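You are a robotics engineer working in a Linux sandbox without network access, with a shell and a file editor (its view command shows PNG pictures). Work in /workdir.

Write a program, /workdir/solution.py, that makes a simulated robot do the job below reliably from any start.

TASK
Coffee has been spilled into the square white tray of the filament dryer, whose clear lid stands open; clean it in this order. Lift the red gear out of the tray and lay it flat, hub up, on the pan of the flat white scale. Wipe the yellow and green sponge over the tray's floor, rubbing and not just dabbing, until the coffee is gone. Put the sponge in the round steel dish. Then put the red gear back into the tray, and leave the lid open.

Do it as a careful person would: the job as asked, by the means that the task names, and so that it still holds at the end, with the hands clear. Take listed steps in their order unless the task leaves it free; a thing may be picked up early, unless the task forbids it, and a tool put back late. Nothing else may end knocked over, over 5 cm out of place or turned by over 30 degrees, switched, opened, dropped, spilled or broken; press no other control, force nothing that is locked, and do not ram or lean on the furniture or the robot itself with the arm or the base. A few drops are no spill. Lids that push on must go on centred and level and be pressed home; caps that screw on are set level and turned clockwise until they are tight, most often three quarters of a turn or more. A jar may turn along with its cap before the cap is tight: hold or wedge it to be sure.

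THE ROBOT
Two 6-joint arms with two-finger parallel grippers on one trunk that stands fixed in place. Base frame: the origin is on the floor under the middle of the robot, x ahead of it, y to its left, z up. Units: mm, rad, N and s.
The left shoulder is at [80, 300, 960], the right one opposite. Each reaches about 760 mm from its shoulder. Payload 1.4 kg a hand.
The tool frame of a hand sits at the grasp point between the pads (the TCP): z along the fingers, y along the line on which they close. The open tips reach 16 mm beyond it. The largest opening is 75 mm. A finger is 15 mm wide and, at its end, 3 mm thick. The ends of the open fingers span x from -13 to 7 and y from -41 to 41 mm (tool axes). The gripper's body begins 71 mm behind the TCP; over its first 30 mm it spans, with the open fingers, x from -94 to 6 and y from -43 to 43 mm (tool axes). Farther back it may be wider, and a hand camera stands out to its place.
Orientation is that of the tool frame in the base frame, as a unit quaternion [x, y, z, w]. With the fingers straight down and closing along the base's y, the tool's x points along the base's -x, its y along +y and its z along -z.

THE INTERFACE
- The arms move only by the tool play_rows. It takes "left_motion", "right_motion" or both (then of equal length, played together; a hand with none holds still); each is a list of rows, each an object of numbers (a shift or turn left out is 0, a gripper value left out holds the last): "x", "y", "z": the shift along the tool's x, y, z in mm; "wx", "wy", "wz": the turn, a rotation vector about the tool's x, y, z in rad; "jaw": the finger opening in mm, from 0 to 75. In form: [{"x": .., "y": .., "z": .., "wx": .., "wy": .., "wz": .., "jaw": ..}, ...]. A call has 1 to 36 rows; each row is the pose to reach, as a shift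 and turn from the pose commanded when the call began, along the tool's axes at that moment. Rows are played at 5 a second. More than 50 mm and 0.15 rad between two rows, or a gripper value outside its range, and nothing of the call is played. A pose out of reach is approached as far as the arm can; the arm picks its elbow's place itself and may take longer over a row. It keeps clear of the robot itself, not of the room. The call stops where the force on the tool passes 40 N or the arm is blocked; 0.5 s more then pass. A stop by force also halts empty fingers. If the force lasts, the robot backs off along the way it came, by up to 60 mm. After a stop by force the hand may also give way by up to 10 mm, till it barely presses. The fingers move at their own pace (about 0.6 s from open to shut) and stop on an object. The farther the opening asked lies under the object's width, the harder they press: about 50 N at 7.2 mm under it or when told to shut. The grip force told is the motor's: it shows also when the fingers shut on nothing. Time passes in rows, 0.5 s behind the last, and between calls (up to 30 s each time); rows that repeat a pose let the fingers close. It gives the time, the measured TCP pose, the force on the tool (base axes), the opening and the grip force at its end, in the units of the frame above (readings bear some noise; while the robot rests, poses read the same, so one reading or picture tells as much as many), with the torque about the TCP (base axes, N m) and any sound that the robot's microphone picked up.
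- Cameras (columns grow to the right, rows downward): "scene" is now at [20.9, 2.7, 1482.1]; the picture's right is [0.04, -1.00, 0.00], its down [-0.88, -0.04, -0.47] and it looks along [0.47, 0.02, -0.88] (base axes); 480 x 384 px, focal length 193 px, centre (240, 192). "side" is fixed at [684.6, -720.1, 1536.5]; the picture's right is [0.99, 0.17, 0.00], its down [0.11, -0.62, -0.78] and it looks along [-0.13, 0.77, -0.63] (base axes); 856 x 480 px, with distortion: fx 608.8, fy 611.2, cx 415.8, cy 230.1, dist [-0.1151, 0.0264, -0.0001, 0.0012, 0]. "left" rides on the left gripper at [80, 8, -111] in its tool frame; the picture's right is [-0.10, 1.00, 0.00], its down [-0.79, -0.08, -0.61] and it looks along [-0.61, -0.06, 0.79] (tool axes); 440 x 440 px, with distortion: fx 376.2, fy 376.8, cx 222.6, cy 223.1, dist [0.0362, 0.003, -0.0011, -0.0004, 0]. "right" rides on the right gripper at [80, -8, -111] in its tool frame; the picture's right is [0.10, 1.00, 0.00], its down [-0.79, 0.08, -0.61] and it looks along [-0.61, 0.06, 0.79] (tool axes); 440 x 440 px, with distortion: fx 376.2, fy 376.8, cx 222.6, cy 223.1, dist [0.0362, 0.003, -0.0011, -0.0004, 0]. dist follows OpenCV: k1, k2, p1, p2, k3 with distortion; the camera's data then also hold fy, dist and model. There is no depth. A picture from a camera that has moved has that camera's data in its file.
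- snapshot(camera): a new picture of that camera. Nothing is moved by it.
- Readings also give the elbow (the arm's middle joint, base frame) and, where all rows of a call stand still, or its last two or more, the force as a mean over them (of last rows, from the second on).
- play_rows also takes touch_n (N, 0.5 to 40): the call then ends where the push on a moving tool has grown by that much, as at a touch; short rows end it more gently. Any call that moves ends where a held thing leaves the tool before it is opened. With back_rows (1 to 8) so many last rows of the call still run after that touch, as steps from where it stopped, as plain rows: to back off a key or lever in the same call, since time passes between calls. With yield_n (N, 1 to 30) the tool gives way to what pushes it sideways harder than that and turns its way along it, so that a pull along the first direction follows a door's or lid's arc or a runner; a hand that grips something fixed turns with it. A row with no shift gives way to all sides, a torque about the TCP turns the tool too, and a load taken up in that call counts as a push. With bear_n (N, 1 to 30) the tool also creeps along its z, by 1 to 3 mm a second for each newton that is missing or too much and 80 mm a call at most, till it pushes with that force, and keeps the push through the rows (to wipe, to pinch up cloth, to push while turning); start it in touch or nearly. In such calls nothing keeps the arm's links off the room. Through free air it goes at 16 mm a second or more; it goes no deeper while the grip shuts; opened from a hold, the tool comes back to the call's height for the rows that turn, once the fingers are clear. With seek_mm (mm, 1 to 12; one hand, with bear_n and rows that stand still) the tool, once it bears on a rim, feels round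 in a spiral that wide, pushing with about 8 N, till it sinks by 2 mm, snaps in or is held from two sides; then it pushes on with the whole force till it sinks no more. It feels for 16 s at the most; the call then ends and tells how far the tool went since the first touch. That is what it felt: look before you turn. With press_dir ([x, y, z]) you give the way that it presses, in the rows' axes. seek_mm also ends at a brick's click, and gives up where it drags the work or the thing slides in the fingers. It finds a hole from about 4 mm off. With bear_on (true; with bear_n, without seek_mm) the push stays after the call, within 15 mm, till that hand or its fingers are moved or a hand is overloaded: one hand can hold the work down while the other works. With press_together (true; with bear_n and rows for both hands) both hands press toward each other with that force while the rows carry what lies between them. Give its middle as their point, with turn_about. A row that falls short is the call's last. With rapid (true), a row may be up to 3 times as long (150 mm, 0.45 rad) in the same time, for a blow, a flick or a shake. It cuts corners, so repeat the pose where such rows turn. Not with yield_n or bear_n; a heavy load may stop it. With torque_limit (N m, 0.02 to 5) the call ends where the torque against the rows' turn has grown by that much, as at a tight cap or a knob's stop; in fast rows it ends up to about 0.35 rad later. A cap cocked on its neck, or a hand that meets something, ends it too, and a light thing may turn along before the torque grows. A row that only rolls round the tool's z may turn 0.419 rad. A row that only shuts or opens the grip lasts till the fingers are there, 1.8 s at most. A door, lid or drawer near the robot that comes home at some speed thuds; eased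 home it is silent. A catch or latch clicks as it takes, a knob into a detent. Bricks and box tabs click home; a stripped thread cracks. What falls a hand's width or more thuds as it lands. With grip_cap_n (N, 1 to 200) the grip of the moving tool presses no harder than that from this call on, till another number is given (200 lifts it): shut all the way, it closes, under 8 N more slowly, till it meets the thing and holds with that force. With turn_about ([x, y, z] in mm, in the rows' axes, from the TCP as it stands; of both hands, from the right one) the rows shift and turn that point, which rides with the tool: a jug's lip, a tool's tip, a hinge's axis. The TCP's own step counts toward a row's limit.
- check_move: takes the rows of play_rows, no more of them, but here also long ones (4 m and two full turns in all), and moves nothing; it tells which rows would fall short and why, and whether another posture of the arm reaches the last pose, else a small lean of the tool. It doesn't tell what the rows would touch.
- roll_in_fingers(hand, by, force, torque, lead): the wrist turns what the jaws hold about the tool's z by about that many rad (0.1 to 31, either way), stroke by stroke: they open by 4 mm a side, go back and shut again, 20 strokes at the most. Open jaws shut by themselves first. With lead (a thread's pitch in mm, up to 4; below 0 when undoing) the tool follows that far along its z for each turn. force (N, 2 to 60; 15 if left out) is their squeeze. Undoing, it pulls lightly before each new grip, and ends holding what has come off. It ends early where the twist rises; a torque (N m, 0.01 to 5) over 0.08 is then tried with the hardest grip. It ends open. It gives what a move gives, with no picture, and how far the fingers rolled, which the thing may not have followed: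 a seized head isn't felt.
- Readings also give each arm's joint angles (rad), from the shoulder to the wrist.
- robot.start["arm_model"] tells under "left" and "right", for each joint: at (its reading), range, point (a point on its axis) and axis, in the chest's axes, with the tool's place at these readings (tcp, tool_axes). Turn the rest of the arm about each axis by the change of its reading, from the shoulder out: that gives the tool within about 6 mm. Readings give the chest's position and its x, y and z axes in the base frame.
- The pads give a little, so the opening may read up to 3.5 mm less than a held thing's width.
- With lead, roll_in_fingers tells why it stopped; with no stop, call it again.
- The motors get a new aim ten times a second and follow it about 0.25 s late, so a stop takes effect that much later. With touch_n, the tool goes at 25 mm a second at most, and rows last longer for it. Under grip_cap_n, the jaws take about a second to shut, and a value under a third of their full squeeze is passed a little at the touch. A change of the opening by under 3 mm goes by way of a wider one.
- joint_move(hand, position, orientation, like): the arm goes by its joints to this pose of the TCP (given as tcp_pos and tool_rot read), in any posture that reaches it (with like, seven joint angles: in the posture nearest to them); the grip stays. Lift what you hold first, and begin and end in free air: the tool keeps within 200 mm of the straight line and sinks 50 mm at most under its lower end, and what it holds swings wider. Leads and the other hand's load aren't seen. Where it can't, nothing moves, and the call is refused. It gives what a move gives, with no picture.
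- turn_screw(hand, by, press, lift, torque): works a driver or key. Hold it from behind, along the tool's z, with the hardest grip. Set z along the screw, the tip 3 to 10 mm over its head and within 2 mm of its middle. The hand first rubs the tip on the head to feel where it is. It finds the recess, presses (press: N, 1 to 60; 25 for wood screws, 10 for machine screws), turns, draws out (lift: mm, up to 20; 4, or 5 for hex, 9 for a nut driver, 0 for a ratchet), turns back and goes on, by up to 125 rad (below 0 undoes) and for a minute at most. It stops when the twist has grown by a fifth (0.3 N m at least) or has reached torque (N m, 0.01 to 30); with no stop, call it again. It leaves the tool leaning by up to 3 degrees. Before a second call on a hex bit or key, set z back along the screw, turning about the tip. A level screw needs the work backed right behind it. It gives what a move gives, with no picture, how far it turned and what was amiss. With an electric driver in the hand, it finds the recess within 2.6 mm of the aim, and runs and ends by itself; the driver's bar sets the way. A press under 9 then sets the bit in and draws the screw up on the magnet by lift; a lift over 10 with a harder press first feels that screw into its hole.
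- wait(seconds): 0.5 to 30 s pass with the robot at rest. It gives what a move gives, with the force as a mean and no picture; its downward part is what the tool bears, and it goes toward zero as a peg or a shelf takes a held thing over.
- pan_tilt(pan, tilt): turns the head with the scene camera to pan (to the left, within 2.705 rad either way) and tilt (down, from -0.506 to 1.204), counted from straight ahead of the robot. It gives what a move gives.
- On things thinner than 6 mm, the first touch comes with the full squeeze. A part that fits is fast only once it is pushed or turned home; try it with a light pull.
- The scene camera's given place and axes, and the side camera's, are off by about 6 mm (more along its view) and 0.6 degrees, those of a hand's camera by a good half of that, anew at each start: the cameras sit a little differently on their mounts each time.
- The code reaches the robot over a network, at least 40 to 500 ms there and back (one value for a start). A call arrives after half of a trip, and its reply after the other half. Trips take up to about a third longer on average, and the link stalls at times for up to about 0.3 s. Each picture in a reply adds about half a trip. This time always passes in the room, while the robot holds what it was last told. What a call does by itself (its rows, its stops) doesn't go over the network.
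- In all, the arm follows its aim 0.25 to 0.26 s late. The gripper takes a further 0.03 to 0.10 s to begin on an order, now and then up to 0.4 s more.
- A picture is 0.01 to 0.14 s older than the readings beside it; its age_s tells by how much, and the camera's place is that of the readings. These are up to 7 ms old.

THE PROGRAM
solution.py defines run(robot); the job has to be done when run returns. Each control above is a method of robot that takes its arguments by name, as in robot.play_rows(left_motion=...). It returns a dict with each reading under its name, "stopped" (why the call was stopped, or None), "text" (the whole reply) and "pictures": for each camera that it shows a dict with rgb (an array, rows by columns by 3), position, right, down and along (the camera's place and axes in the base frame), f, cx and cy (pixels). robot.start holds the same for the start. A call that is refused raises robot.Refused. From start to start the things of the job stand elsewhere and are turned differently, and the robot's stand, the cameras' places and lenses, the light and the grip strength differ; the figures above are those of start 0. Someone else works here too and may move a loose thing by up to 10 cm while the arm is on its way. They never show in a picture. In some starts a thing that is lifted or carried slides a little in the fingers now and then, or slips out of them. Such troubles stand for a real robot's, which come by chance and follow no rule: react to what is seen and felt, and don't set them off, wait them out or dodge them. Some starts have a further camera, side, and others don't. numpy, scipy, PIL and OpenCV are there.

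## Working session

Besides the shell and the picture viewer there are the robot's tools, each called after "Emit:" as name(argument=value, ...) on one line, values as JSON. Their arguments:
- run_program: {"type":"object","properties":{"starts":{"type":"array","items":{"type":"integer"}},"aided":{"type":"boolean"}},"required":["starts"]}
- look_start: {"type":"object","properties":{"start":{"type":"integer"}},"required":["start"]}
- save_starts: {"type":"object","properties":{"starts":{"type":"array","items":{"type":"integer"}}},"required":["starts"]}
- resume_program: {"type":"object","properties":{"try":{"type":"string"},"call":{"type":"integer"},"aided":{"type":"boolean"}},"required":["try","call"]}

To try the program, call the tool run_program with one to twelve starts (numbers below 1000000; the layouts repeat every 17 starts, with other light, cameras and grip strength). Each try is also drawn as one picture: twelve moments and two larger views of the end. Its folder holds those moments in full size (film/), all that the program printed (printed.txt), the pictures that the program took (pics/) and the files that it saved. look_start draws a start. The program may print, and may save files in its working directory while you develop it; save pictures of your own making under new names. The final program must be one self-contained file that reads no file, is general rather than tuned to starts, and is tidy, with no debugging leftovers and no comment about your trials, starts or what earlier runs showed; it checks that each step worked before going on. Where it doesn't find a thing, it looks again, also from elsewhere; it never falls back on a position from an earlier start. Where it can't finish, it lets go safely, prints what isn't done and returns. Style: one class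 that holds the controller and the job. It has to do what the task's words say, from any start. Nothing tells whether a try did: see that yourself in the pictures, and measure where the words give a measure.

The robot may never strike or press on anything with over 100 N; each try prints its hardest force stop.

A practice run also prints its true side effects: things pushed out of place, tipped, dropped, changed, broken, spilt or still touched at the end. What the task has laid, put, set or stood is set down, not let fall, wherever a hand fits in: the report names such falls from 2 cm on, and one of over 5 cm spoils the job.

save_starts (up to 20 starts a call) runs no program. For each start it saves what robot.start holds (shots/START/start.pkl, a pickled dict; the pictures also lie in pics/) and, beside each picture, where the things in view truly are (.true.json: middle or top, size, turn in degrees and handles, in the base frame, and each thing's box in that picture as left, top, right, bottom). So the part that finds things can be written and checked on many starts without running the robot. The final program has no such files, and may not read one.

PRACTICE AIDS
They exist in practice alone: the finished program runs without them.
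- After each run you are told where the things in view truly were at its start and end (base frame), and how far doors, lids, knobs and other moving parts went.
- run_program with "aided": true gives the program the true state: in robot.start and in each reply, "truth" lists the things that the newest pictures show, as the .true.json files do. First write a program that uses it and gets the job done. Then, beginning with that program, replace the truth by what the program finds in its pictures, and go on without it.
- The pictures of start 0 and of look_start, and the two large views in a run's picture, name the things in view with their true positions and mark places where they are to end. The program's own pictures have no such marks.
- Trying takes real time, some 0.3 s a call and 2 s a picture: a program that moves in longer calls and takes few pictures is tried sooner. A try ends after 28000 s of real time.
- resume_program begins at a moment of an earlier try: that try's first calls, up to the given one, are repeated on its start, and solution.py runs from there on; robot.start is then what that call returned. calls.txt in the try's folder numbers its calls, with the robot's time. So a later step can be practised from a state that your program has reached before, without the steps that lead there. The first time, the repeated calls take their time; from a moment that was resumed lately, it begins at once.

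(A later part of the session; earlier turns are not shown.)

Emit:
run_program(starts=[30028,30021,30007,30012], aided=true)

```text
start 30028: the program ran to its end; ended at 112 s after 77 calls; force stops 0; side effects: none; picture: runs/024_start30028/film.png
truly, at the start (base frame, mm): printed gear middle [636.0, 134.0, 818.0], turned -45.0 degrees; parts scale pan top [462.0, 186.0, 778.0], turned -45.0 degrees; sponge middle [646.0, -194.0, 776.0]; marble dish middle [795.0, -107.0, 781.0], turned 125.0 degrees; dryer chamber top [636.0, 71.0, 809.0], turned -45.0 degrees; parts scale tare button middle [427.0, 74.0, 779.0], slid to -0.0 (shut 0.0, open 2.0); parts scale middle [449.0, 173.0, 769.0], turned -45.0 degrees; filament dryer switch middle [517.0, 51.0, 785.0], turned to -12.0 degrees (shut -12.0, open 12.0); printed bearing block middle [467.0, 382.0, 771.0], turned -45.0 degrees
truly, at the end (base frame, mm): printed gear middle [703.0, 82.0, 818.0], turned -44.0 degrees; parts scale pan top [462.0, 186.0, 778.0], turned -45.0 degrees; sponge middle [646.0, -194.0, 776.0]; marble dish middle [795.0, -107.0, 781.0], turned 125.0 degrees; dryer chamber top [636.0, 71.0, 809.0], turned -45.0 degrees; printed bearing block middle [467.0, 382.0, 771.0], turned -45.0 degrees; filament spool middle [322.0, 534.0, 782.0], turned -25.0 degrees; parts scale middle [449.0, 173.0, 769.0], turned -45.0 degrees; parts scale tare button middle [427.0, 74.0, 779.0], slid to -0.0 (shut 0.0, open 2.0); print key middle [590.0, 413.0, 790.0], slid to -0.0 (shut 0.0, open 2.0); printer stop key middle [614.0, 388.0, 790.0], slid to -0.0 (shut 0.0, open 2.0); glue stick middle [414.0, 647.0, 808.0], turned -45.0 degrees; build plate middle [594.0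, 523.0, 847.0], turned -45.0 degrees; bed carriage middle [594.0, 523.0, 836.0], slid to 0.0 (shut 0.0, open 130.0); print head middle [637.0, 566.0, 1017.0], slid to 0.0 (shut -60.0, open 60.0); print head cable middle [667.0, 492.0, 1094.0]
truly, parts that move: parts scale tare button slides from 0 (shut) to 2 (open) mm: -0 at the start, -0 to -0 on the way, -0 at the end; filament dryer switch turns from -12 (shut) to 12 (open) degrees: -12 at the start, -12 to -12 on the way, -12 at the end; print key slides from 0 (shut) to 2 (open) mm: -0 at the start, -0 to -0 on the way, -0 at the end; printer stop key slides from 0 (shut) to 2 (open) mm: -0 at the start, -0 to -0 on the way, -0 at the end; bed carriage slides from 0 (shut) to 130 (open) mm: 0 at the start, 0 to 0 on the way, 0 at the end; print head slides from -60 (shut) to 60 (open) mm: 0 at the start, 0 to 0 on the way, 0 at the end; filament dryer lid turns from 0 (shut) to 105 (open) degrees: 105 at the start, 105 to 105 on the way, 105 at the end; turntable switch turns from -12 (shut) to 12 (open) degrees: -12 at the start, -12 to -12 on the way, -12 at the end
(42, 45) ok calls 23 tries 1 at [45. 54.]
(-57, -42) the gear lies where the hand can't get at it calls 5 tries 1 at [45. 54.]
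(32, 57) the gear lies where the hand can't get at it calls 5 tries 1 at [45. 54.]
(5, -40) the gear lies where the hand can't get at it calls 5 tries 1 at [45. 54.]
(-57, 57) the gear lies where the hand can't get at it calls 5 tries 1 at [45. 54.]
(45, 5) the gear lies where the hand can't get at it calls 5 tries 1 at [45. 54.]
(-57, 10) the gear lies where the hand can't get at it calls 5 tries 1 at [45. 54.]
None the gear lies where the hand can't get at it calls 6 tries 1 at [45. 54.]

start 30021: the program ran to its end; ended at 339 s after 270 calls; force stops 0; side effects: none; picture: runs/024_start30021/film.png
truly, at the start (base frame, mm): printed gear middle [601.0, 99.0, 818.0], turned -45.0 degrees; parts scale pan top [426.0, 151.0, 778.0], turned -45.0 degrees; sponge middle [531.0, -153.0, 776.0]; marble dish middle [700.0, -225.0, 781.0], turned 123.0 degrees; dryer chamber top [601.0, 35.0, 809.0], turned -45.0 degrees; printed bearing block middle [431.0, 346.0, 771.0], turned -45.0 degrees; print key middle [554.0, 378.0, 790.0], slid to -0.0 (shut 0.0, open 2.0); parts scale middle [414.0, 138.0, 769.0], turned -45.0 degrees; printer stop key middle [579.0, 353.0, 790.0], slid to -0.0 (shut 0.0, open 2.0); build plate middle [559.0, 488.0, 847.0], turned -45.0 degrees; filament spool middle [286.0, 499.0, 782.0], turned -25.0 degrees; bed carriage middle [559.0, 488.0, 836.0], slid to 0.0 (shut 0.0, open 130.0); parts scale tare button middle [392.0, 38.0, 779.0], slid to -0.0 (shut 0.0, open 2.0); glue stick middle [378.0, 612.0, 808.0], turned -45.0 degrees; filament printer middle [624.0, 522.0, 943.0], turned -45.0 degrees; print head middle [601.0, 531.0, 1017.0], slid to 0.0 (shut -60.0, open 60.0)
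truly, at the end (base frame, mm): printed gear middle [436.0, 148.0, 787.0], turned -57.0 degrees; parts scale pan top [426.0, 151.0, 778.0], turned -45.0 degrees; sponge middle [531.0, -153.0, 776.0]; marble dish middle [700.0, -225.0, 781.0], turned 123.0 degrees; dryer chamber top [601.0, 35.0, 809.0], turned -45.0 degrees; printed bearing block middle [431.0, 346.0, 771.0], turned -45.0 degrees; filament spool middle [286.0, 499.0, 782.0], turned -25.0 degrees; parts scale middle [414.0, 138.0, 769.0], turned -45.0 degrees; build plate middle [559.0, 488.0, 847.0], turned -45.0 degrees; bed carriage middle [559.0, 488.0, 836.0], slid to 0.0 (shut 0.0, open 130.0); glue stick middle [378.0, 612.0, 808.0], turned -45.0 degrees; parts scale tare button middle [392.0, 38.0, 779.0], slid to -0.0 (shut 0.0, open 2.0); print head middle [601.0, 531.0, 1017.0], slid to 0.0 (shut -60.0, open 60.0); print head cable middle [632.0, 456.0, 1094.0]; filament tube middle [582.0, 548.0, 1114.0]; printer gantry middle [611.0, 572.0, 1027.0], slid to 0.0 (shut 0.0, open 135.0)
truly, parts that move: print key slides from 0 (shut) to 2 (open) mm: -0 at the start, -0 to -0 on the way, -0 at the end; printer stop key slides from 0 (shut) to 2 (open) mm: -0 at the start, -0 to -0 on the way, -0 at the end; bed carriage slides from 0 (shut) to 130 (open) mm: 0 at the start, 0 to 0 on the way, 0 at the end; parts scale tare button slides from 0 (shut) to 2 (open) mm: -0 at the start, -0 to -0 on the way, -0 at the end; print head slides from -60 (shut) to 60 (open) mm: 0 at the start, 0 to 0 on the way, 0 at the end; printer switch turns from -12 (shut) to 12 (open) degrees: -12 at the start, -12 to -12 on the way, -12 at the end; filament dryer lid turns from 0 (shut) to 105 (open) degrees: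 105 at the start, 105 to 105 on the way, 105 at the end; turntable switch turns from -12 (shut) to 12 (open) degrees: -12 at the start, -12 to -12 on the way, -12 at the end
(42, 45) ok calls 85 tries 3 at [50. 40.]
(-57, -42) ok calls 24 tries 1 at [-45. -39.]
(32, 57) ok calls 23 tries 1 at [45. 52.]
(5, -40) ok calls 23 tries 1 at [ 21. -34.]
(-57, 57) ok calls 24 tries 1 at [-43.  59.]
(45, 5) ok calls 23 tries 1 at [58.  7.]
(-57, 10) ok calls 23 tries 1 at [-45.   9.]
None ok calls 27 tries 1 at [-197.  -40.]

start 30007: the program ran to its end; ended at 318 s after 240 calls; force stops 0; side effects: none; picture: runs/024_start30007/film.png
truly, at the start (base frame, mm): printed gear middle [495.0, 134.0, 818.0], turned -45.0 degrees; parts scale pan top [320.0, 186.0, 778.0], turned -45.0 degrees; sponge middle [503.0, -204.0, 776.0]; marble dish middle [653.0, -118.0, 781.0], turned -150.0 degrees; dryer chamber top [495.0, 71.0, 809.0], turned -45.0 degrees; printer stop key middle [473.0, 388.0, 790.0], slid to -0.0 (shut 0.0, open 2.0); print key middle [448.0, 413.0, 790.0], slid to -0.0 (shut 0.0, open 2.0); printed bearing block middle [325.0, 382.0, 771.0], turned -45.0 degrees; parts scale middle [308.0, 173.0, 769.0], turned -45.0 degrees; build plate middle [453.0, 523.0, 847.0], turned -45.0 degrees; bed carriage middle [453.0, 523.0, 836.0], slid to 0.0 (shut 0.0, open 130.0); filament dryer lid middle [597.0, 172.0, 940.0], turned to 105.0 degrees (shut 0.0, open 105.0); filament dryer middle [495.0, 71.0, 802.0], turned -45.0 degrees; filament dryer switch middle [376.0, 51.0, 785.0], turned to -12.0 degrees (shut -12.0, open 12.0); filament printer middle [518.0, 557.0, 943.0], turned -45.0 degrees; lower guide tube middle [640.0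, 486.0, 898.0]
truly, at the end (base frame, mm): printed gear middle [320.0, 186.0, 787.0], turned -42.0 degrees; parts scale pan top [320.0, 186.0, 778.0], turned -45.0 degrees; sponge middle [503.0, -204.0, 776.0]; marble dish middle [653.0, -118.0, 781.0], turned -150.0 degrees; dryer chamber top [495.0, 71.0, 809.0], turned -45.0 degrees; printed bearing block middle [325.0, 382.0, 771.0], turned -45.0 degrees; parts scale middle [308.0, 173.0, 769.0], turned -45.0 degrees; print key middle [448.0, 413.0, 790.0], slid to -0.0 (shut 0.0, open 2.0); printer stop key middle [473.0, 388.0, 790.0], slid to -0.0 (shut 0.0, open 2.0); build plate middle [453.0, 523.0, 847.0], turned -45.0 degrees; bed carriage middle [453.0, 523.0, 836.0], slid to 0.0 (shut 0.0, open 130.0); filament spool middle [180.0, 534.0, 782.0], turned -25.0 degrees; parts scale tare button middle [286.0, 74.0, 779.0], slid to -0.0 (shut 0.0, open 2.0); print head cable middle [526.0, 492.0, 1094.0]; print head middle [495.0, 566.0, 1017.0], slid to 0.0 (shut -60.0, open 60.0); filament dryer switch middle [376.0, 51.0, 785.0], turned to -12.0 degrees (shut -12.0, open 12.0)
truly, parts that move: printer stop key slides from 0 (shut) to 2 (open) mm: -0 at the start, -0 to -0 on the way, -0 at the end; print key slides from 0 (shut) to 2 (open) mm: -0 at the start, -0 to -0 on the way, -0 at the end; bed carriage slides from 0 (shut) to 130 (open) mm: 0 at the start, 0 to 0 on the way, 0 at the end; filament dryer lid turns from 0 (shut) to 105 (open) degrees: 105 at the start, 105 to 105 on the way, 105 at the end; filament dryer switch turns from -12 (shut) to 12 (open) degrees: -12 at the start, -12 to -12 on the way, -12 at the end; print head slides from -60 (shut) to 60 (open) mm: 0 at the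 start, 0 to 0 on the way, 0 at the end; turntable switch turns from -12 (shut) to 12 (open) degrees: -12 at the start, -12 to -12 on the way, -12 at the end; turntable plate turns from 0 (shut) to 360 (open) degrees: 0 at the start, 0 to 0 on the way, 0 at the end
(42, 45) ok calls 23 tries 1 at [46. 44.]
(-57, -42) ok calls 23 tries 1 at [-52. -44.]
(32, 57) ok calls 23 tries 1 at [37. 53.]
(5, -40) ok calls 23 tries 1 at [  8. -43.]
(-57, 57) ok calls 42 tries 2 at [-49.  55.]
(45, 5) ok calls 23 tries 1 at [49.  5.]
(-57, 10) ok calls 23 tries 1 at [-50.  12.]
None ok calls 42 tries 1 at [-207.  -43.]

start 30012: the program ran to its end; ended at 326 s after 269 calls; force stops 0; side effects: none; picture: runs/024_start30012/film.png
truly, at the start (base frame, mm): printed gear middle [566.0, 64.0, 818.0], turned -45.0 degrees; parts scale pan top [391.0, 115.0, 778.0], turned -45.0 degrees; sponge middle [577.0, -257.0, 776.0]; marble dish middle [704.0, -129.0, 781.0], turned 133.0 degrees; dryer chamber top [566.0, 0.0, 809.0], turned -45.0 degrees; printed bearing block middle [396.0, 311.0, 771.0], turned -45.0 degrees; print key middle [519.0, 342.0, 790.0], slid to -0.0 (shut 0.0, open 2.0); printer stop key middle [544.0, 317.0, 790.0], slid to -0.0 (shut 0.0, open 2.0); build plate middle [523.0, 453.0, 847.0], turned -45.0 degrees; bed carriage middle [523.0, 453.0, 836.0], slid to 0.0 (shut 0.0, open 130.0); parts scale middle [378.0, 103.0, 769.0], turned -45.0 degrees; filament spool middle [251.0, 463.0, 782.0], turned -25.0 degrees; filament printer middle [588.0, 486.0, 943.0], turned -45.0 degrees; print head middle [566.0, 495.0, 1017.0], slid to 0.0 (shut -60.0, open 60.0); glue stick middle [343.0, 576.0, 808.0], turned -45.0 degrees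; print head cable middle [597.0, 421.0, 1094.0]
truly, at the end (base frame, mm): printed gear middle [396.0, 109.0, 787.0], turned -7.0 degrees; parts scale pan top [391.0, 115.0, 778.0], turned -45.0 degrees; sponge middle [577.0, -257.0, 776.0]; marble dish middle [704.0, -129.0, 781.0], turned 133.0 degrees; dryer chamber top [566.0, 0.0, 809.0], turned -45.0 degrees; printed bearing block middle [396.0, 311.0, 771.0], turned -45.0 degrees; filament spool middle [251.0, 463.0, 782.0], turned -25.0 degrees; build plate middle [523.0, 453.0, 847.0], turned -45.0 degrees; bed carriage middle [523.0, 453.0, 836.0], slid to 0.0 (shut 0.0, open 130.0); glue stick middle [343.0, 576.0, 808.0], turned -45.0 degrees; parts scale middle [378.0, 103.0, 769.0], turned -45.0 degrees; print head middle [566.0, 495.0, 1017.0], slid to 0.0 (shut -60.0, open 60.0); print head cable middle [597.0, 421.0, 1094.0]; filament tube middle [546.0, 513.0, 1114.0]; printer gantry middle [576.0, 536.0, 1027.0], slid to 0.0 (shut 0.0, open 135.0); parts scale tare button middle [356.0, 3.0, 779.0], slid to -0.0 (shut 0.0, open 2.0)
truly, parts that move: print key slides from 0 (shut) to 2 (open) mm: -0 at the start, -0 to -0 on the way, -0 at the end; printer stop key slides from 0 (shut) to 2 (open) mm: -0 at the start, -0 to -0 on the way, -0 at the end; bed carriage slides from 0 (shut) to 130 (open) mm: 0 at the start, 0 to 0 on the way, 0 at the end; print head slides from -60 (shut) to 60 (open) mm: 0 at the start, 0 to 0 on the way, 0 at the end; parts scale tare button slides from 0 (shut) to 2 (open) mm: -0 at the start, -0 to -0 on the way, -0 at the end; printer switch turns from -12 (shut) to 12 (open) degrees: -12 at the start, -12 to -12 on the way, -12 at the end; filament dryer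 lid turns from 0 (shut) to 105 (open) degrees: 105 at the start, 105 to 105 on the way, 105 at the end; turntable switch turns from -12 (shut) to 12 (open) degrees: -12 at the start, -12 to -12 on the way, -12 at the end
(42, 45) ok calls 23 tries 1 at [48. 40.]
(-57, -42) ok calls 84 tries 3 at [-52. -41.]
(32, 57) ok calls 23 tries 1 at [37. 56.]
(5, -40) ok calls 25 tries 1 at [  6. -45.]
(-57, 57) ok calls 23 tries 1 at [-53.  58.]
(45, 5) ok calls 23 tries 1 at [43.  2.]
(-57, 10) ok calls 23 tries 1 at [-51.   4.]
None ok calls 27 tries 1 at [-196.  -46.]
```

```bash
cd /workdir; ls; ls runs | tail -20; wc -l src/main.py
```

```text
build.sh
dev
pics
runs
shots
solution.py
src
start0
v
020_start30023
020_start30027
020_start30028
020_start30029
020_start30031
021_start30021
021_start30028
022_start30006
022_start30021
022_start30028
023_start30021
023_start30028
023_start30044
023_start30045
023_start30048
023_start30062
024_start30007
024_start30012
024_start30021
024_start30028
1142 src/main.py
```

```bash
cd /workdir; sed -n 1,420p src/main.py
```

```text
"""Clean spilt coffee out of the filament dryer's tray with two arms.

The left hand moves the gear, the right hand works the sponge. The head camera
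lays out the bench; each hand then measures its own pose error on the tray and
steers by its own camera. Units: mm, N, and degrees for headings and tilts.
"""
from types import SimpleNamespace

import cv2
import numpy as np
from scipy.spatial.transform import Rotation

UP = np.array([0.0, 0.0, 1.0])

# Heights over the room's floor.
BENCH = 760.0
TRAY_FLOOR, TRAY_RIM = BENCH + 49.0, BENCH + 85.3
PAN = BENCH + 18.0
DISH_FLOOR, DISH_RIM = BENCH + 12.0, BENCH + 42.0

# Sizes of the things.
TRAY_INNER, TRAY_OUTER, SLOT_PITCH = 90.5, 94.2, 10.55
GEAR_RADIUS, GEAR_DISC, HUB_RADIUS, HUB_TOP = 29.4, 10.0, 8.0, 18.0
SPONGE = np.array([95.0, 63.3, 32.0])

# The robot. Joints, in rad: swing, lift, the elbow's bend, the wrist's pitch, yaw and roll.
SHOULDER = {"left": np.array([60.0, 300.0, 0.0]), "right": np.array([60.0, -300.0, 0.0])}
LINKS, WRIST_TO_TOOL = np.array([264.0, 252.2, 74.0]), np.array([43.7, 0.0, 166.4])
TOOL_ON_WRIST = np.array([[0.0, 0.0, 1.0], [0.0, 1.0, 0.0], [-1.0, 0.0, 0.0]])
JOINT_LIMITS = np.array([[-2.5, -3.0, 0.4, -1.22, -1.48, -2.0], [2.5, 0.44, 2.7, 1.72, 1.48, 2.0]])
EASY_BEND = 0.55
FRICTION = np.array([3.4, 13.5, 6.5, 5.5, 5.0, 5.0]) / 1000
STIFFNESS = np.array([62.0, 80.0, 80.0, 10.0, 10.0, 10.0])
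PARK = {"left": np.array([290.0, 320.0, 960.0]), "right": np.array([320.0, -340.0, 950.0])}
HEAD_POSES = ((0.0, 0.95), (-0.25, 0.85), (0.25, 1.05))
OPEN, HUB_JAW = 75.0, 36.0
HUB_GRIP, SPONGE_GRIP, SEATING_FORCE, WIPING_FORCE = 35.0, 11.0, 1.5, 5.0
FINGERTIPS = np.array([[x, y, 16.0] for x in (5, -3) for y in (-HUB_JAW / 2, HUB_JAW / 2)])
# Points on the hand in the tool's axes; a finger's are counted from its pad.
FINGER = np.vstack([np.linspace([5, 2, 16], [6, 11, -35], 6),
                    np.linspace([6, 11, -35], [6, 24, -60], 4),
                    np.linspace([-3, 2, 16], [-45, 5, -35], 6),
                    np.linspace([-45, 5, -35], [-70, 24, -60], 4)])
BODY = np.array([[x, y, z] for x in (-94, -44, 6) for y in (-43, 0, 43) for z in (-71, -101, -140)]
                + [[x, y, z] for x in (30, 55, 77, 105) for y in (-22, 22) for z in (-107, -135)], float)
TRAVEL = TRAY_RIM + 45.0
ATTEMPTS = 7

STEP, LINE, END = 0, 1, 2


def turn(vector):
    return Rotation.from_rotvec(vector).as_matrix()


def turn_of(matrix):
    return Rotation.from_matrix(matrix).as_rotvec()


def yawed(angle):
    return turn(np.radians(angle) * UP)


def ahead(angle):
    return yawed(angle)[:, 0]


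def bearing(vector):
    return np.degrees(np.arctan2(vector[1], vector[0]))


def at_height(point, z):
    return np.array([point[0], point[1], z], float)


def apart(a, b):
    return np.linalg.norm(np.asarray(a)[..., :2] - np.asarray(b)[..., :2], axis=-1)


def arc(radius, z, angles):
    a = np.radians(angles)
    return np.c_[radius * np.cos(a), radius * np.sin(a), np.full(len(a), z)]


def ring(radius, z, count=72):
    return arc(radius, z, np.arange(count) * 360 / count)


def grid(half, step):
    line = np.arange(-half, half + step / 2, step)
    return np.stack(np.meshgrid(line, line), -1).reshape(-1, 2)


def patch(centre, half, step):
    return np.pad(grid(half, step) + centre[:2], ((0, 0), (0, 1)))


def posture(heading, tilt, bank=0.0):
    """Tool axes with the fingers down, leant out by tilt toward heading."""
    lean = Rotation.from_euler("ZXY", [heading, bank, -tilt], degrees=True)
    return lean.as_matrix() @ np.diag([-1.0, 1.0, -1.0])


class TrayCleaner:
    """The controller of both arms and the job."""

    def __init__(self, robot):
        self.robot = robot
        self.state = robot.start
        self.offset = {hand: np.zeros(3) for hand in PARK}
        self.twist = {hand: np.eye(3) for hand in PARK}
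        self.mount = {hand: np.zeros(3) for hand in PARK}
        self.backdrops = {hand: [] for hand in PARK}
        self.head = None
        self.held = {hand: None for hand in PARK}
        self.aim, self.drag, self.trim = {}, {}, {}
        self.take_aim()
        self.tray = self.tray_yaw = self.pan = self.pan_yaw = self.dish = None
        self.gear = self.home = self.sponge = None

    # ---------------------------------------------------------------- motion

    def call(self, name, **arguments):
        reply = getattr(self.robot, name)(**arguments)
        if "left_tcp_pos" in reply:
            self.state = reply
            if reply["stopped"]:
                self.take_aim()
        return reply

    def take_aim(self):
        """At the start and after a stop, both arms are commanded to where they are."""
        for hand in PARK:
            self.aim[hand], self.drag[hand], self.trim[hand] = self.reading(hand), np.zeros(6), np.zeros(3)

    def reading(self, hand):
        return (np.array(self.state[hand + "_tcp_pos"], float),
                Rotation.from_quat(self.state[hand + "_tool_rot"]).as_matrix())

    def pose(self, hand):
        """Where the tool is: the reading plus the error measured on the tray."""
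        place, axes = self.reading(hand)
        return place + self.offset[hand], axes @ self.twist[hand]

    def joints(self, hand, place, axes):
        """The joint angles that bring the tool to this pose."""
        axes = axes @ self.twist[hand].T
        wrist = (place - self.offset[hand] - axes @ WRIST_TO_TOOL
                 - SHOULDER[hand] - self.state["chest position"])
        local = yawed(-bearing(wrist)) @ axes @ TOOL_ON_WRIST.T
        dip = np.arctan2(-local[2, 0], local[0, 0])
        upper, fore, link = LINKS
        out, down = np.hypot(*wrist[:2]) - 20 - link * np.cos(dip), -wrist[2] - link * np.sin(dip)
        bend = np.arccos(np.clip((out ** 2 + down ** 2 - upper ** 2 - fore ** 2) / (2 * upper * fore), -1, 1))
        lift = np.arctan2(down, out) - np.arctan2(fore * np.sin(bend), upper + fore * np.cos(bend))
        return np.array([np.radians(bearing(wrist)), lift, bend, dip - lift - bend,
                         np.arcsin(local[1, 0]), np.arctan2(-local[1, 2], local[1, 1])])

    def reading_at(self, hand, joints):
        """The pose that the tool reads at these joint angles."""
        swing, dips = turn(joints[0] * UP), np.cumsum(joints[1:4])
        axes = swing @ Rotation.from_euler("YZX", [dips[2], *joints[4:]]).as_matrix() @ TOOL_ON_WRIST
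        wrist = swing @ [20 + LINKS @ np.cos(dips), 0, -LINKS @ np.sin(dips)]
        return SHOULDER[hand] + self.state["chest position"] + wrist + axes @ WRIST_TO_TOOL, axes

    def give(self, hand, joints, force):
        """How far the soft joints give where the tool pushes with this force."""
        levers = np.array([self.reading_at(hand, joints + step)[0] for step in np.eye(6) / 1000])
        return (levers - self.reading_at(hand, joints)[0]) @ force / STIFFNESS

    def ease(self, hand, place, axes):
        """The elbow's bend in this pose, or 0 where the arm can't take it."""
        joints = self.joints(hand, place, axes)
        return joints[2] * np.all((JOINT_LIMITS[0] < joints) & (joints < JOINT_LIMITS[1]))

    def leant(self, hand, place, axes, bend=0.0):
        """These axes, leant outward by as much as it takes to reach the place with this bend."""
        hinge = ahead(bearing(place - SHOULDER[hand]) - 90)
        leans = (turn(angle * hinge) @ axes for angle in np.arange(0, 0.6, 0.01))
        return next((lean for lean in leans if self.ease(hand, place, lean) > bend), axes)

    def least_tilt(self, hand, places, heading, start=0):
        """The most upright lean from start on with which all places are reached with ease."""
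        return next((tilt for tilt in range(start, 72)
                     if min(self.ease(hand, p, posture(heading, tilt)) for p in places) > EASY_BEND), 72)

    def clearance(self, place, axes, jaw):
        """The least gap between the hand and the dryer, its lid, the dish or the bench."""
        finger = FINGER + [0, jaw / 2, 0]
        points = np.vstack([finger, finger * [1, -1, 1], BODY]) @ axes.T + place
        x, y = self.in_tray(points)[:, :2].T
        z = points[:, 2]
        outside = np.hypot(np.maximum(abs(x) - TRAY_OUTER, 0), np.maximum(abs(y) - TRAY_OUTER, 0))
        inside = np.maximum(TRAY_INNER - np.maximum(abs(x), abs(y)), 0)
        walls = np.hypot(outside + inside, np.maximum(z - TRAY_RIM, 0))
        lid = np.hypot(np.maximum(98 + 0.27 * np.maximum(z - TRAY_RIM, 0) - y, 0),
                       np.maximum(abs(x) - TRAY_OUTER, 0))
        dish = np.hypot(np.maximum(abs(apart(points, self.dish) - 71) - 4, 0), np.maximum(z - DISH_RIM, 0))
        return min(walls.min(), lid.min(), dish.min(), z[-len(BODY):].min() - BENCH)

    def best_pose(self, hand, options, jaw):
        """Of (cost, place, axes, ...) the cheapest that is in reach with room for the hand."""
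        best, least = None, np.inf
        for option in sorted(options, key=lambda option: option[0]):
            cost, place, axes = option[:3]
            if cost >= least:
                break
            bend = self.ease(hand, place, axes)
            if bend:
                gap = self.clearance(place, axes, jaw)
                cost += 3 * max(9 - gap, 0) + 40 * max(EASY_BEND - bend, 0)
                if gap > 2 and cost < least:
                    best, least = option, cost
        return best

    def send(self, hand, aims, jaw):
        """Command these poses in turn. False if the call was stopped."""
        origin, frame = self.aim[hand]
        rows, last = [], np.zeros(6)
        for place, axes in aims:
            change = np.r_[(place - origin) @ frame, turn_of(frame.T @ axes)] - last
            count = int(max(np.linalg.norm(change[:3]) / 48, np.linalg.norm(change[3:]) / 0.14)) + 1
            rows += [last + change * (k + 1) / count for k in range(count)]
            last = rows[-1]
        rows = [dict(zip(("x", "y", "z", "wx", "wy", "wz"), map(float, row))) for row in rows]
        if jaw is not None:
            rows[0]["jaw"] = float(jaw)
        self.aim[hand] = aims[-1]
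        return not self.call("play_rows", **{hand + "_motion": rows})["stopped"]

    def play(self, hand, place, axes, jaw=None, step=35.0, push=None):
        """Go straight to a pose, leading each joint by its friction and by what the tool is to push."""
        origin, frame = self.pose(hand)
        shift, spin = place - origin, turn_of(axes @ frame.T)
        count = int(max(np.linalg.norm(shift) / step, np.linalg.norm(spin) / 0.13)) + 1

        def joints_at(share):
            point = origin + share * shift + self.trim[hand]
            return self.joints(hand, point, self.leant(hand, point, turn(share * spin) @ frame))

        joints, aims = joints_at(0), []
        for share in np.r_[0.3, np.arange(1, count) + 0.05, count - 0.25, count] / count:
            before, joints = joints, joints_at(share)
            self.drag[hand] = np.clip(self.drag[hand] + 12 * (joints - before), -FRICTION, FRICTION)
            lead = self.drag[hand] + (0 if push is None else self.give(hand, joints, push))
            aims.append(self.reading_at(hand, joints + lead))
        return self.send(hand, aims + aims[-1:], jaw)

    def move(self, hand, place, axes, within=(8, 8, 8), tries=4, **options):
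        """Go through free air till a pose is met within (ahead, aside, up). False if held back."""
        level, axes = yawed(bearing(axes[:, 1]) - 90), self.leant(hand, place, axes, EASY_BEND - 0.05)
        for _ in range(tries):
            if not self.play(hand, place, axes, **options):
                return False
            miss = place - self.pose(hand)[0]
            if np.linalg.norm(miss) > 20:
                return False
            self.trim[hand] = np.clip(self.trim[hand] + 0.3 * miss, -6, 6)
            if np.all(np.abs(miss @ level) < within):
                break
        return True

    def relax(self, hand):
        """Stop pressing."""
        return self.play(hand, *self.pose(hand))

    def touch_down(self, hand, place, axes, depths):
        """Aim deeper and deeper under this pose till the tool stops following."""
        for depth in depths:
            if not self.play(hand, place - depth * UP, axes, step=8):
                return False
            if self.pose(hand)[0][2] - place[2] + depth > 6:
                return self.relax(hand)
        return True

    def bear_down(self, hand, force):
        """Let the tool sink till it rests on what lies just under it."""
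        place, axes = self.pose(hand)
        sink = self.give(hand, self.joints(hand, place, axes), -force * UP)
        self.drag[hand] = np.clip(self.drag[hand] + 12 * sink, -FRICTION, FRICTION)
        return self.play(hand, place, axes, push=-force * UP)

    def grip(self, hand, jaw, **options):
        self.call("play_rows", **{hand + "_motion": [{"jaw": float(jaw)}] * 3}, **options)
        return self.state[hand + "_opening"]

    def rise(self, hand, height, axes=None):
        """Go straight up till the tool is about this high or higher."""
        for _ in range(3):
            place, now = self.pose(hand)
            if place[2] < height - 6 and not self.move(
                    hand, at_height(place, height), now if axes is None else axes, tries=1, step=20):
                return False
        return self.pose(hand)[0][2] > height - 12

    def park(self, hand):
        for _ in range(3):
            if np.linalg.norm(self.reading(hand)[0] - PARK[hand]) > 30 and self.rise(hand, TRAVEL):
                self.move(hand, PARK[hand] + self.offset[hand], posture(0, 0), within=(17, 17, 17), step=45)

    # --------------------------------------------------------------- cameras

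    def look(self, camera):
        picture = self.call("snapshot", camera=camera)["pictures"][camera]
        axes = turn(turn_of(np.array([picture[k] for k in ("right", "down", "along")]).T))
        place = np.array(picture["position"], float)
        if camera in PARK:
            tcp, tool = self.reading(camera)
            error = tool @ self.twist[camera] @ tool.T
            place = tcp + self.offset[camera] + error @ (place + axes @ self.mount[camera] - tcp)
            axes = error @ axes
        rgb = np.asarray(picture["rgb"], np.float32)
        hsv = cv2.cvtColor(cv2.GaussianBlur(rgb, (0, 0), 0.6) / 255, cv2.COLOR_RGB2HSV)
        log = np.log(rgb + 10)
        return SimpleNamespace(
            camera=camera, place=place, axes=axes,
            focal=np.array([picture["f"], picture.get("fy", picture["f"])], float),
            centre=np.array([picture["cx"], picture["cy"]], float) - 0.5,
            dist=np.array(picture.get("dist", np.zeros(5)), float),
            hue=hsv[..., 0], saturation=hsv[..., 1], value=hsv[..., 2],
            light=log[..., :2].mean(2), warmth=log[..., 0] - log[..., 2], yellow=log[..., 1] - log[..., 2])

    def overview(self, number=0):
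        """A picture from the head, in one of its poses."""
        if self.head != number:
            self.call("pan_tilt", pan=HEAD_POSES[number][0], tilt=HEAD_POSES[number][1])
            self.call("wait", seconds=0.5)
            self.head = number
        return self.look("scene")

    @staticmethod
    def project(view, points):
        local = (points - view.place) @ view.axes
        depth = np.maximum(local[..., 2], 1.0)
        x, y = local[..., 0] / depth, local[..., 1] / depth
        k1, k2, p1, p2 = view.dist[:4]
        r2 = np.minimum(x * x + y * y, 2.0)
        gain = 1 + k1 * r2 + k2 * r2 * r2
        bent = np.stack([x * gain + 2 * p1 * x * y + p2 * (r2 + 2 * x * x),
                         y * gain + p1 * (r2 + 2 * y * y) + 2 * p2 * x * y], -1)
        return bent * view.focal + view.centre

    @staticmethod
    def sights(view, pixels):
        """Lines of sight in the camera's axes, at unit depth."""
        bent = (np.array(pixels, float).reshape(-1, 1, 2) - view.centre) / view.focal
        flat = cv2.undistortPoints(bent, np.eye(3), view.dist)[:, 0]
        return np.c_[flat, np.ones(len(flat))]

    def on_level(self, view, pixels, z):
        rays = self.sights(view, pixels) @ view.axes.T
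        return view.place + rays * ((z - view.place[2]) / np.minimum(rays[:, 2:], -0.01))

    @staticmethod
    def sample(image, pixels):
        flat = np.asarray(pixels, np.float32).reshape(-1, 2)
        table = np.pad(flat, ((0, -len(flat) % 1024), (0, 0))).reshape(-1, 1024, 2)
        values = cv2.remap(image, table, None, cv2.INTER_LINEAR, borderMode=cv2.BORDER_REPLICATE)
        return values.reshape(-1, *image.shape[2:])[:len(flat)].reshape(
            *np.shape(pixels)[:-1], *image.shape[2:])

    @staticmethod
    def coloured(view, low, high, saturation):
        return (((view.hue - low) % 360 < high - low) & (view.saturation > saturation)
                & (view.value > 0.08))

    def red(self, view):
        return self.coloured(view, -25, 14, 0.45)

    def spongy(self, view):
        return self.coloured(view, 41, 81, 0.36) | self.coloured(view, 80, 168, 0.24)

    @staticmethod
    def blobs(mask, least):
        count, labels, stats, _ = cv2.connectedComponentsWithStats(mask.astype(np.uint8))
        return [labels == k for k in range(1, count) if stats[k, cv2.CC_STAT_AREA] >= least]

    def unhidden(self, view):
        """1 where a hand camera's picture isn't taken up by the dark gripper."""
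        dark = (view.value < 0.45 * np.percentile(view.value, 92)) & (view.saturation < 0.35)
        dark = (dark & ~self.spongy(view)).astype(np.uint8)
        dark = cv2.morphologyEx(dark, cv2.MORPH_OPEN, np.ones((7, 7), np.uint8))
        dark[[0, -1]] = dark[:, [0, -1]] = 1
        return 1 - cv2.dilate(dark, np.ones((7, 7), np.uint8)).astype(np.float32)

    # ---------------------------------------------- the bench, from the head

    def contrast(self, view, image, pairs, centres, yaw, level, seen=None):
        """For each centre, how well the pairs' first points outshine their second."""
        pixels = self.project(view, (pairs @ yawed(yaw).T)[:, None] + centres[:, None])
        bright, dark = self.sample(image, pixels)
        weight = np.ones(bright.shape) if seen is None else self.sample(seen, pixels).min(0)
        return ((weight * np.tanh((bright - dark) / level)).sum(1)
                / np.maximum(weight.sum(1), 0.7 * weight.shape[1]))

    def match_box(self, view, half, top, centres, yaws):
        """Centre, yaw and score of a white box's outline against the bluish bench."""
        def pairs(yaw, gap):
            sides = []
            for k in range(4):
                edge = np.c_[np.full(8, half[k % 2]), np.linspace(-0.85, 0.85, 8) * half[1 - k % 2]]
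                far = ahead(yaw + 90 * k) @ (centres.mean(0) - view.place) > 0
                edge = np.c_[edge, np.full(8, top if far else BENCH + 8)] @ yawed(90 * k).T
                sides.append([edge - gap * ahead(90 * k), edge + gap * ahead(90 * k)])
            return np.concatenate(sides, 1)

        stages = ((cv2.GaussianBlur(view.warmth, (0, 0), 1.2), 11, 0.04), (view.warmth, 4, 0.08))
        for image, gap, level in stages:
            scores = np.array([self.contrast(view, image, pairs(yaw, gap), centres, yaw, level)
                               for yaw in yaws])
            row, column = np.unravel_index(scores.argmax(), scores.shape)
            centre, yaw = centres[column], yaws[row]
            centres, yaws = patch(centre, 16, 2), yaw + np.arange(-8, 8.5, 1.0)
        return centre, yaw, scores.max()

    def spots(self, view, mask, level, height, area, radius):
        """Where things of this colour, middle height and size in the picture lie on a level within reach."""
        found = []
        for blob in self.blobs(mask, 8):
            points = self.on_level(view, np.argwhere(blob)[:, ::-1], level + height)
```

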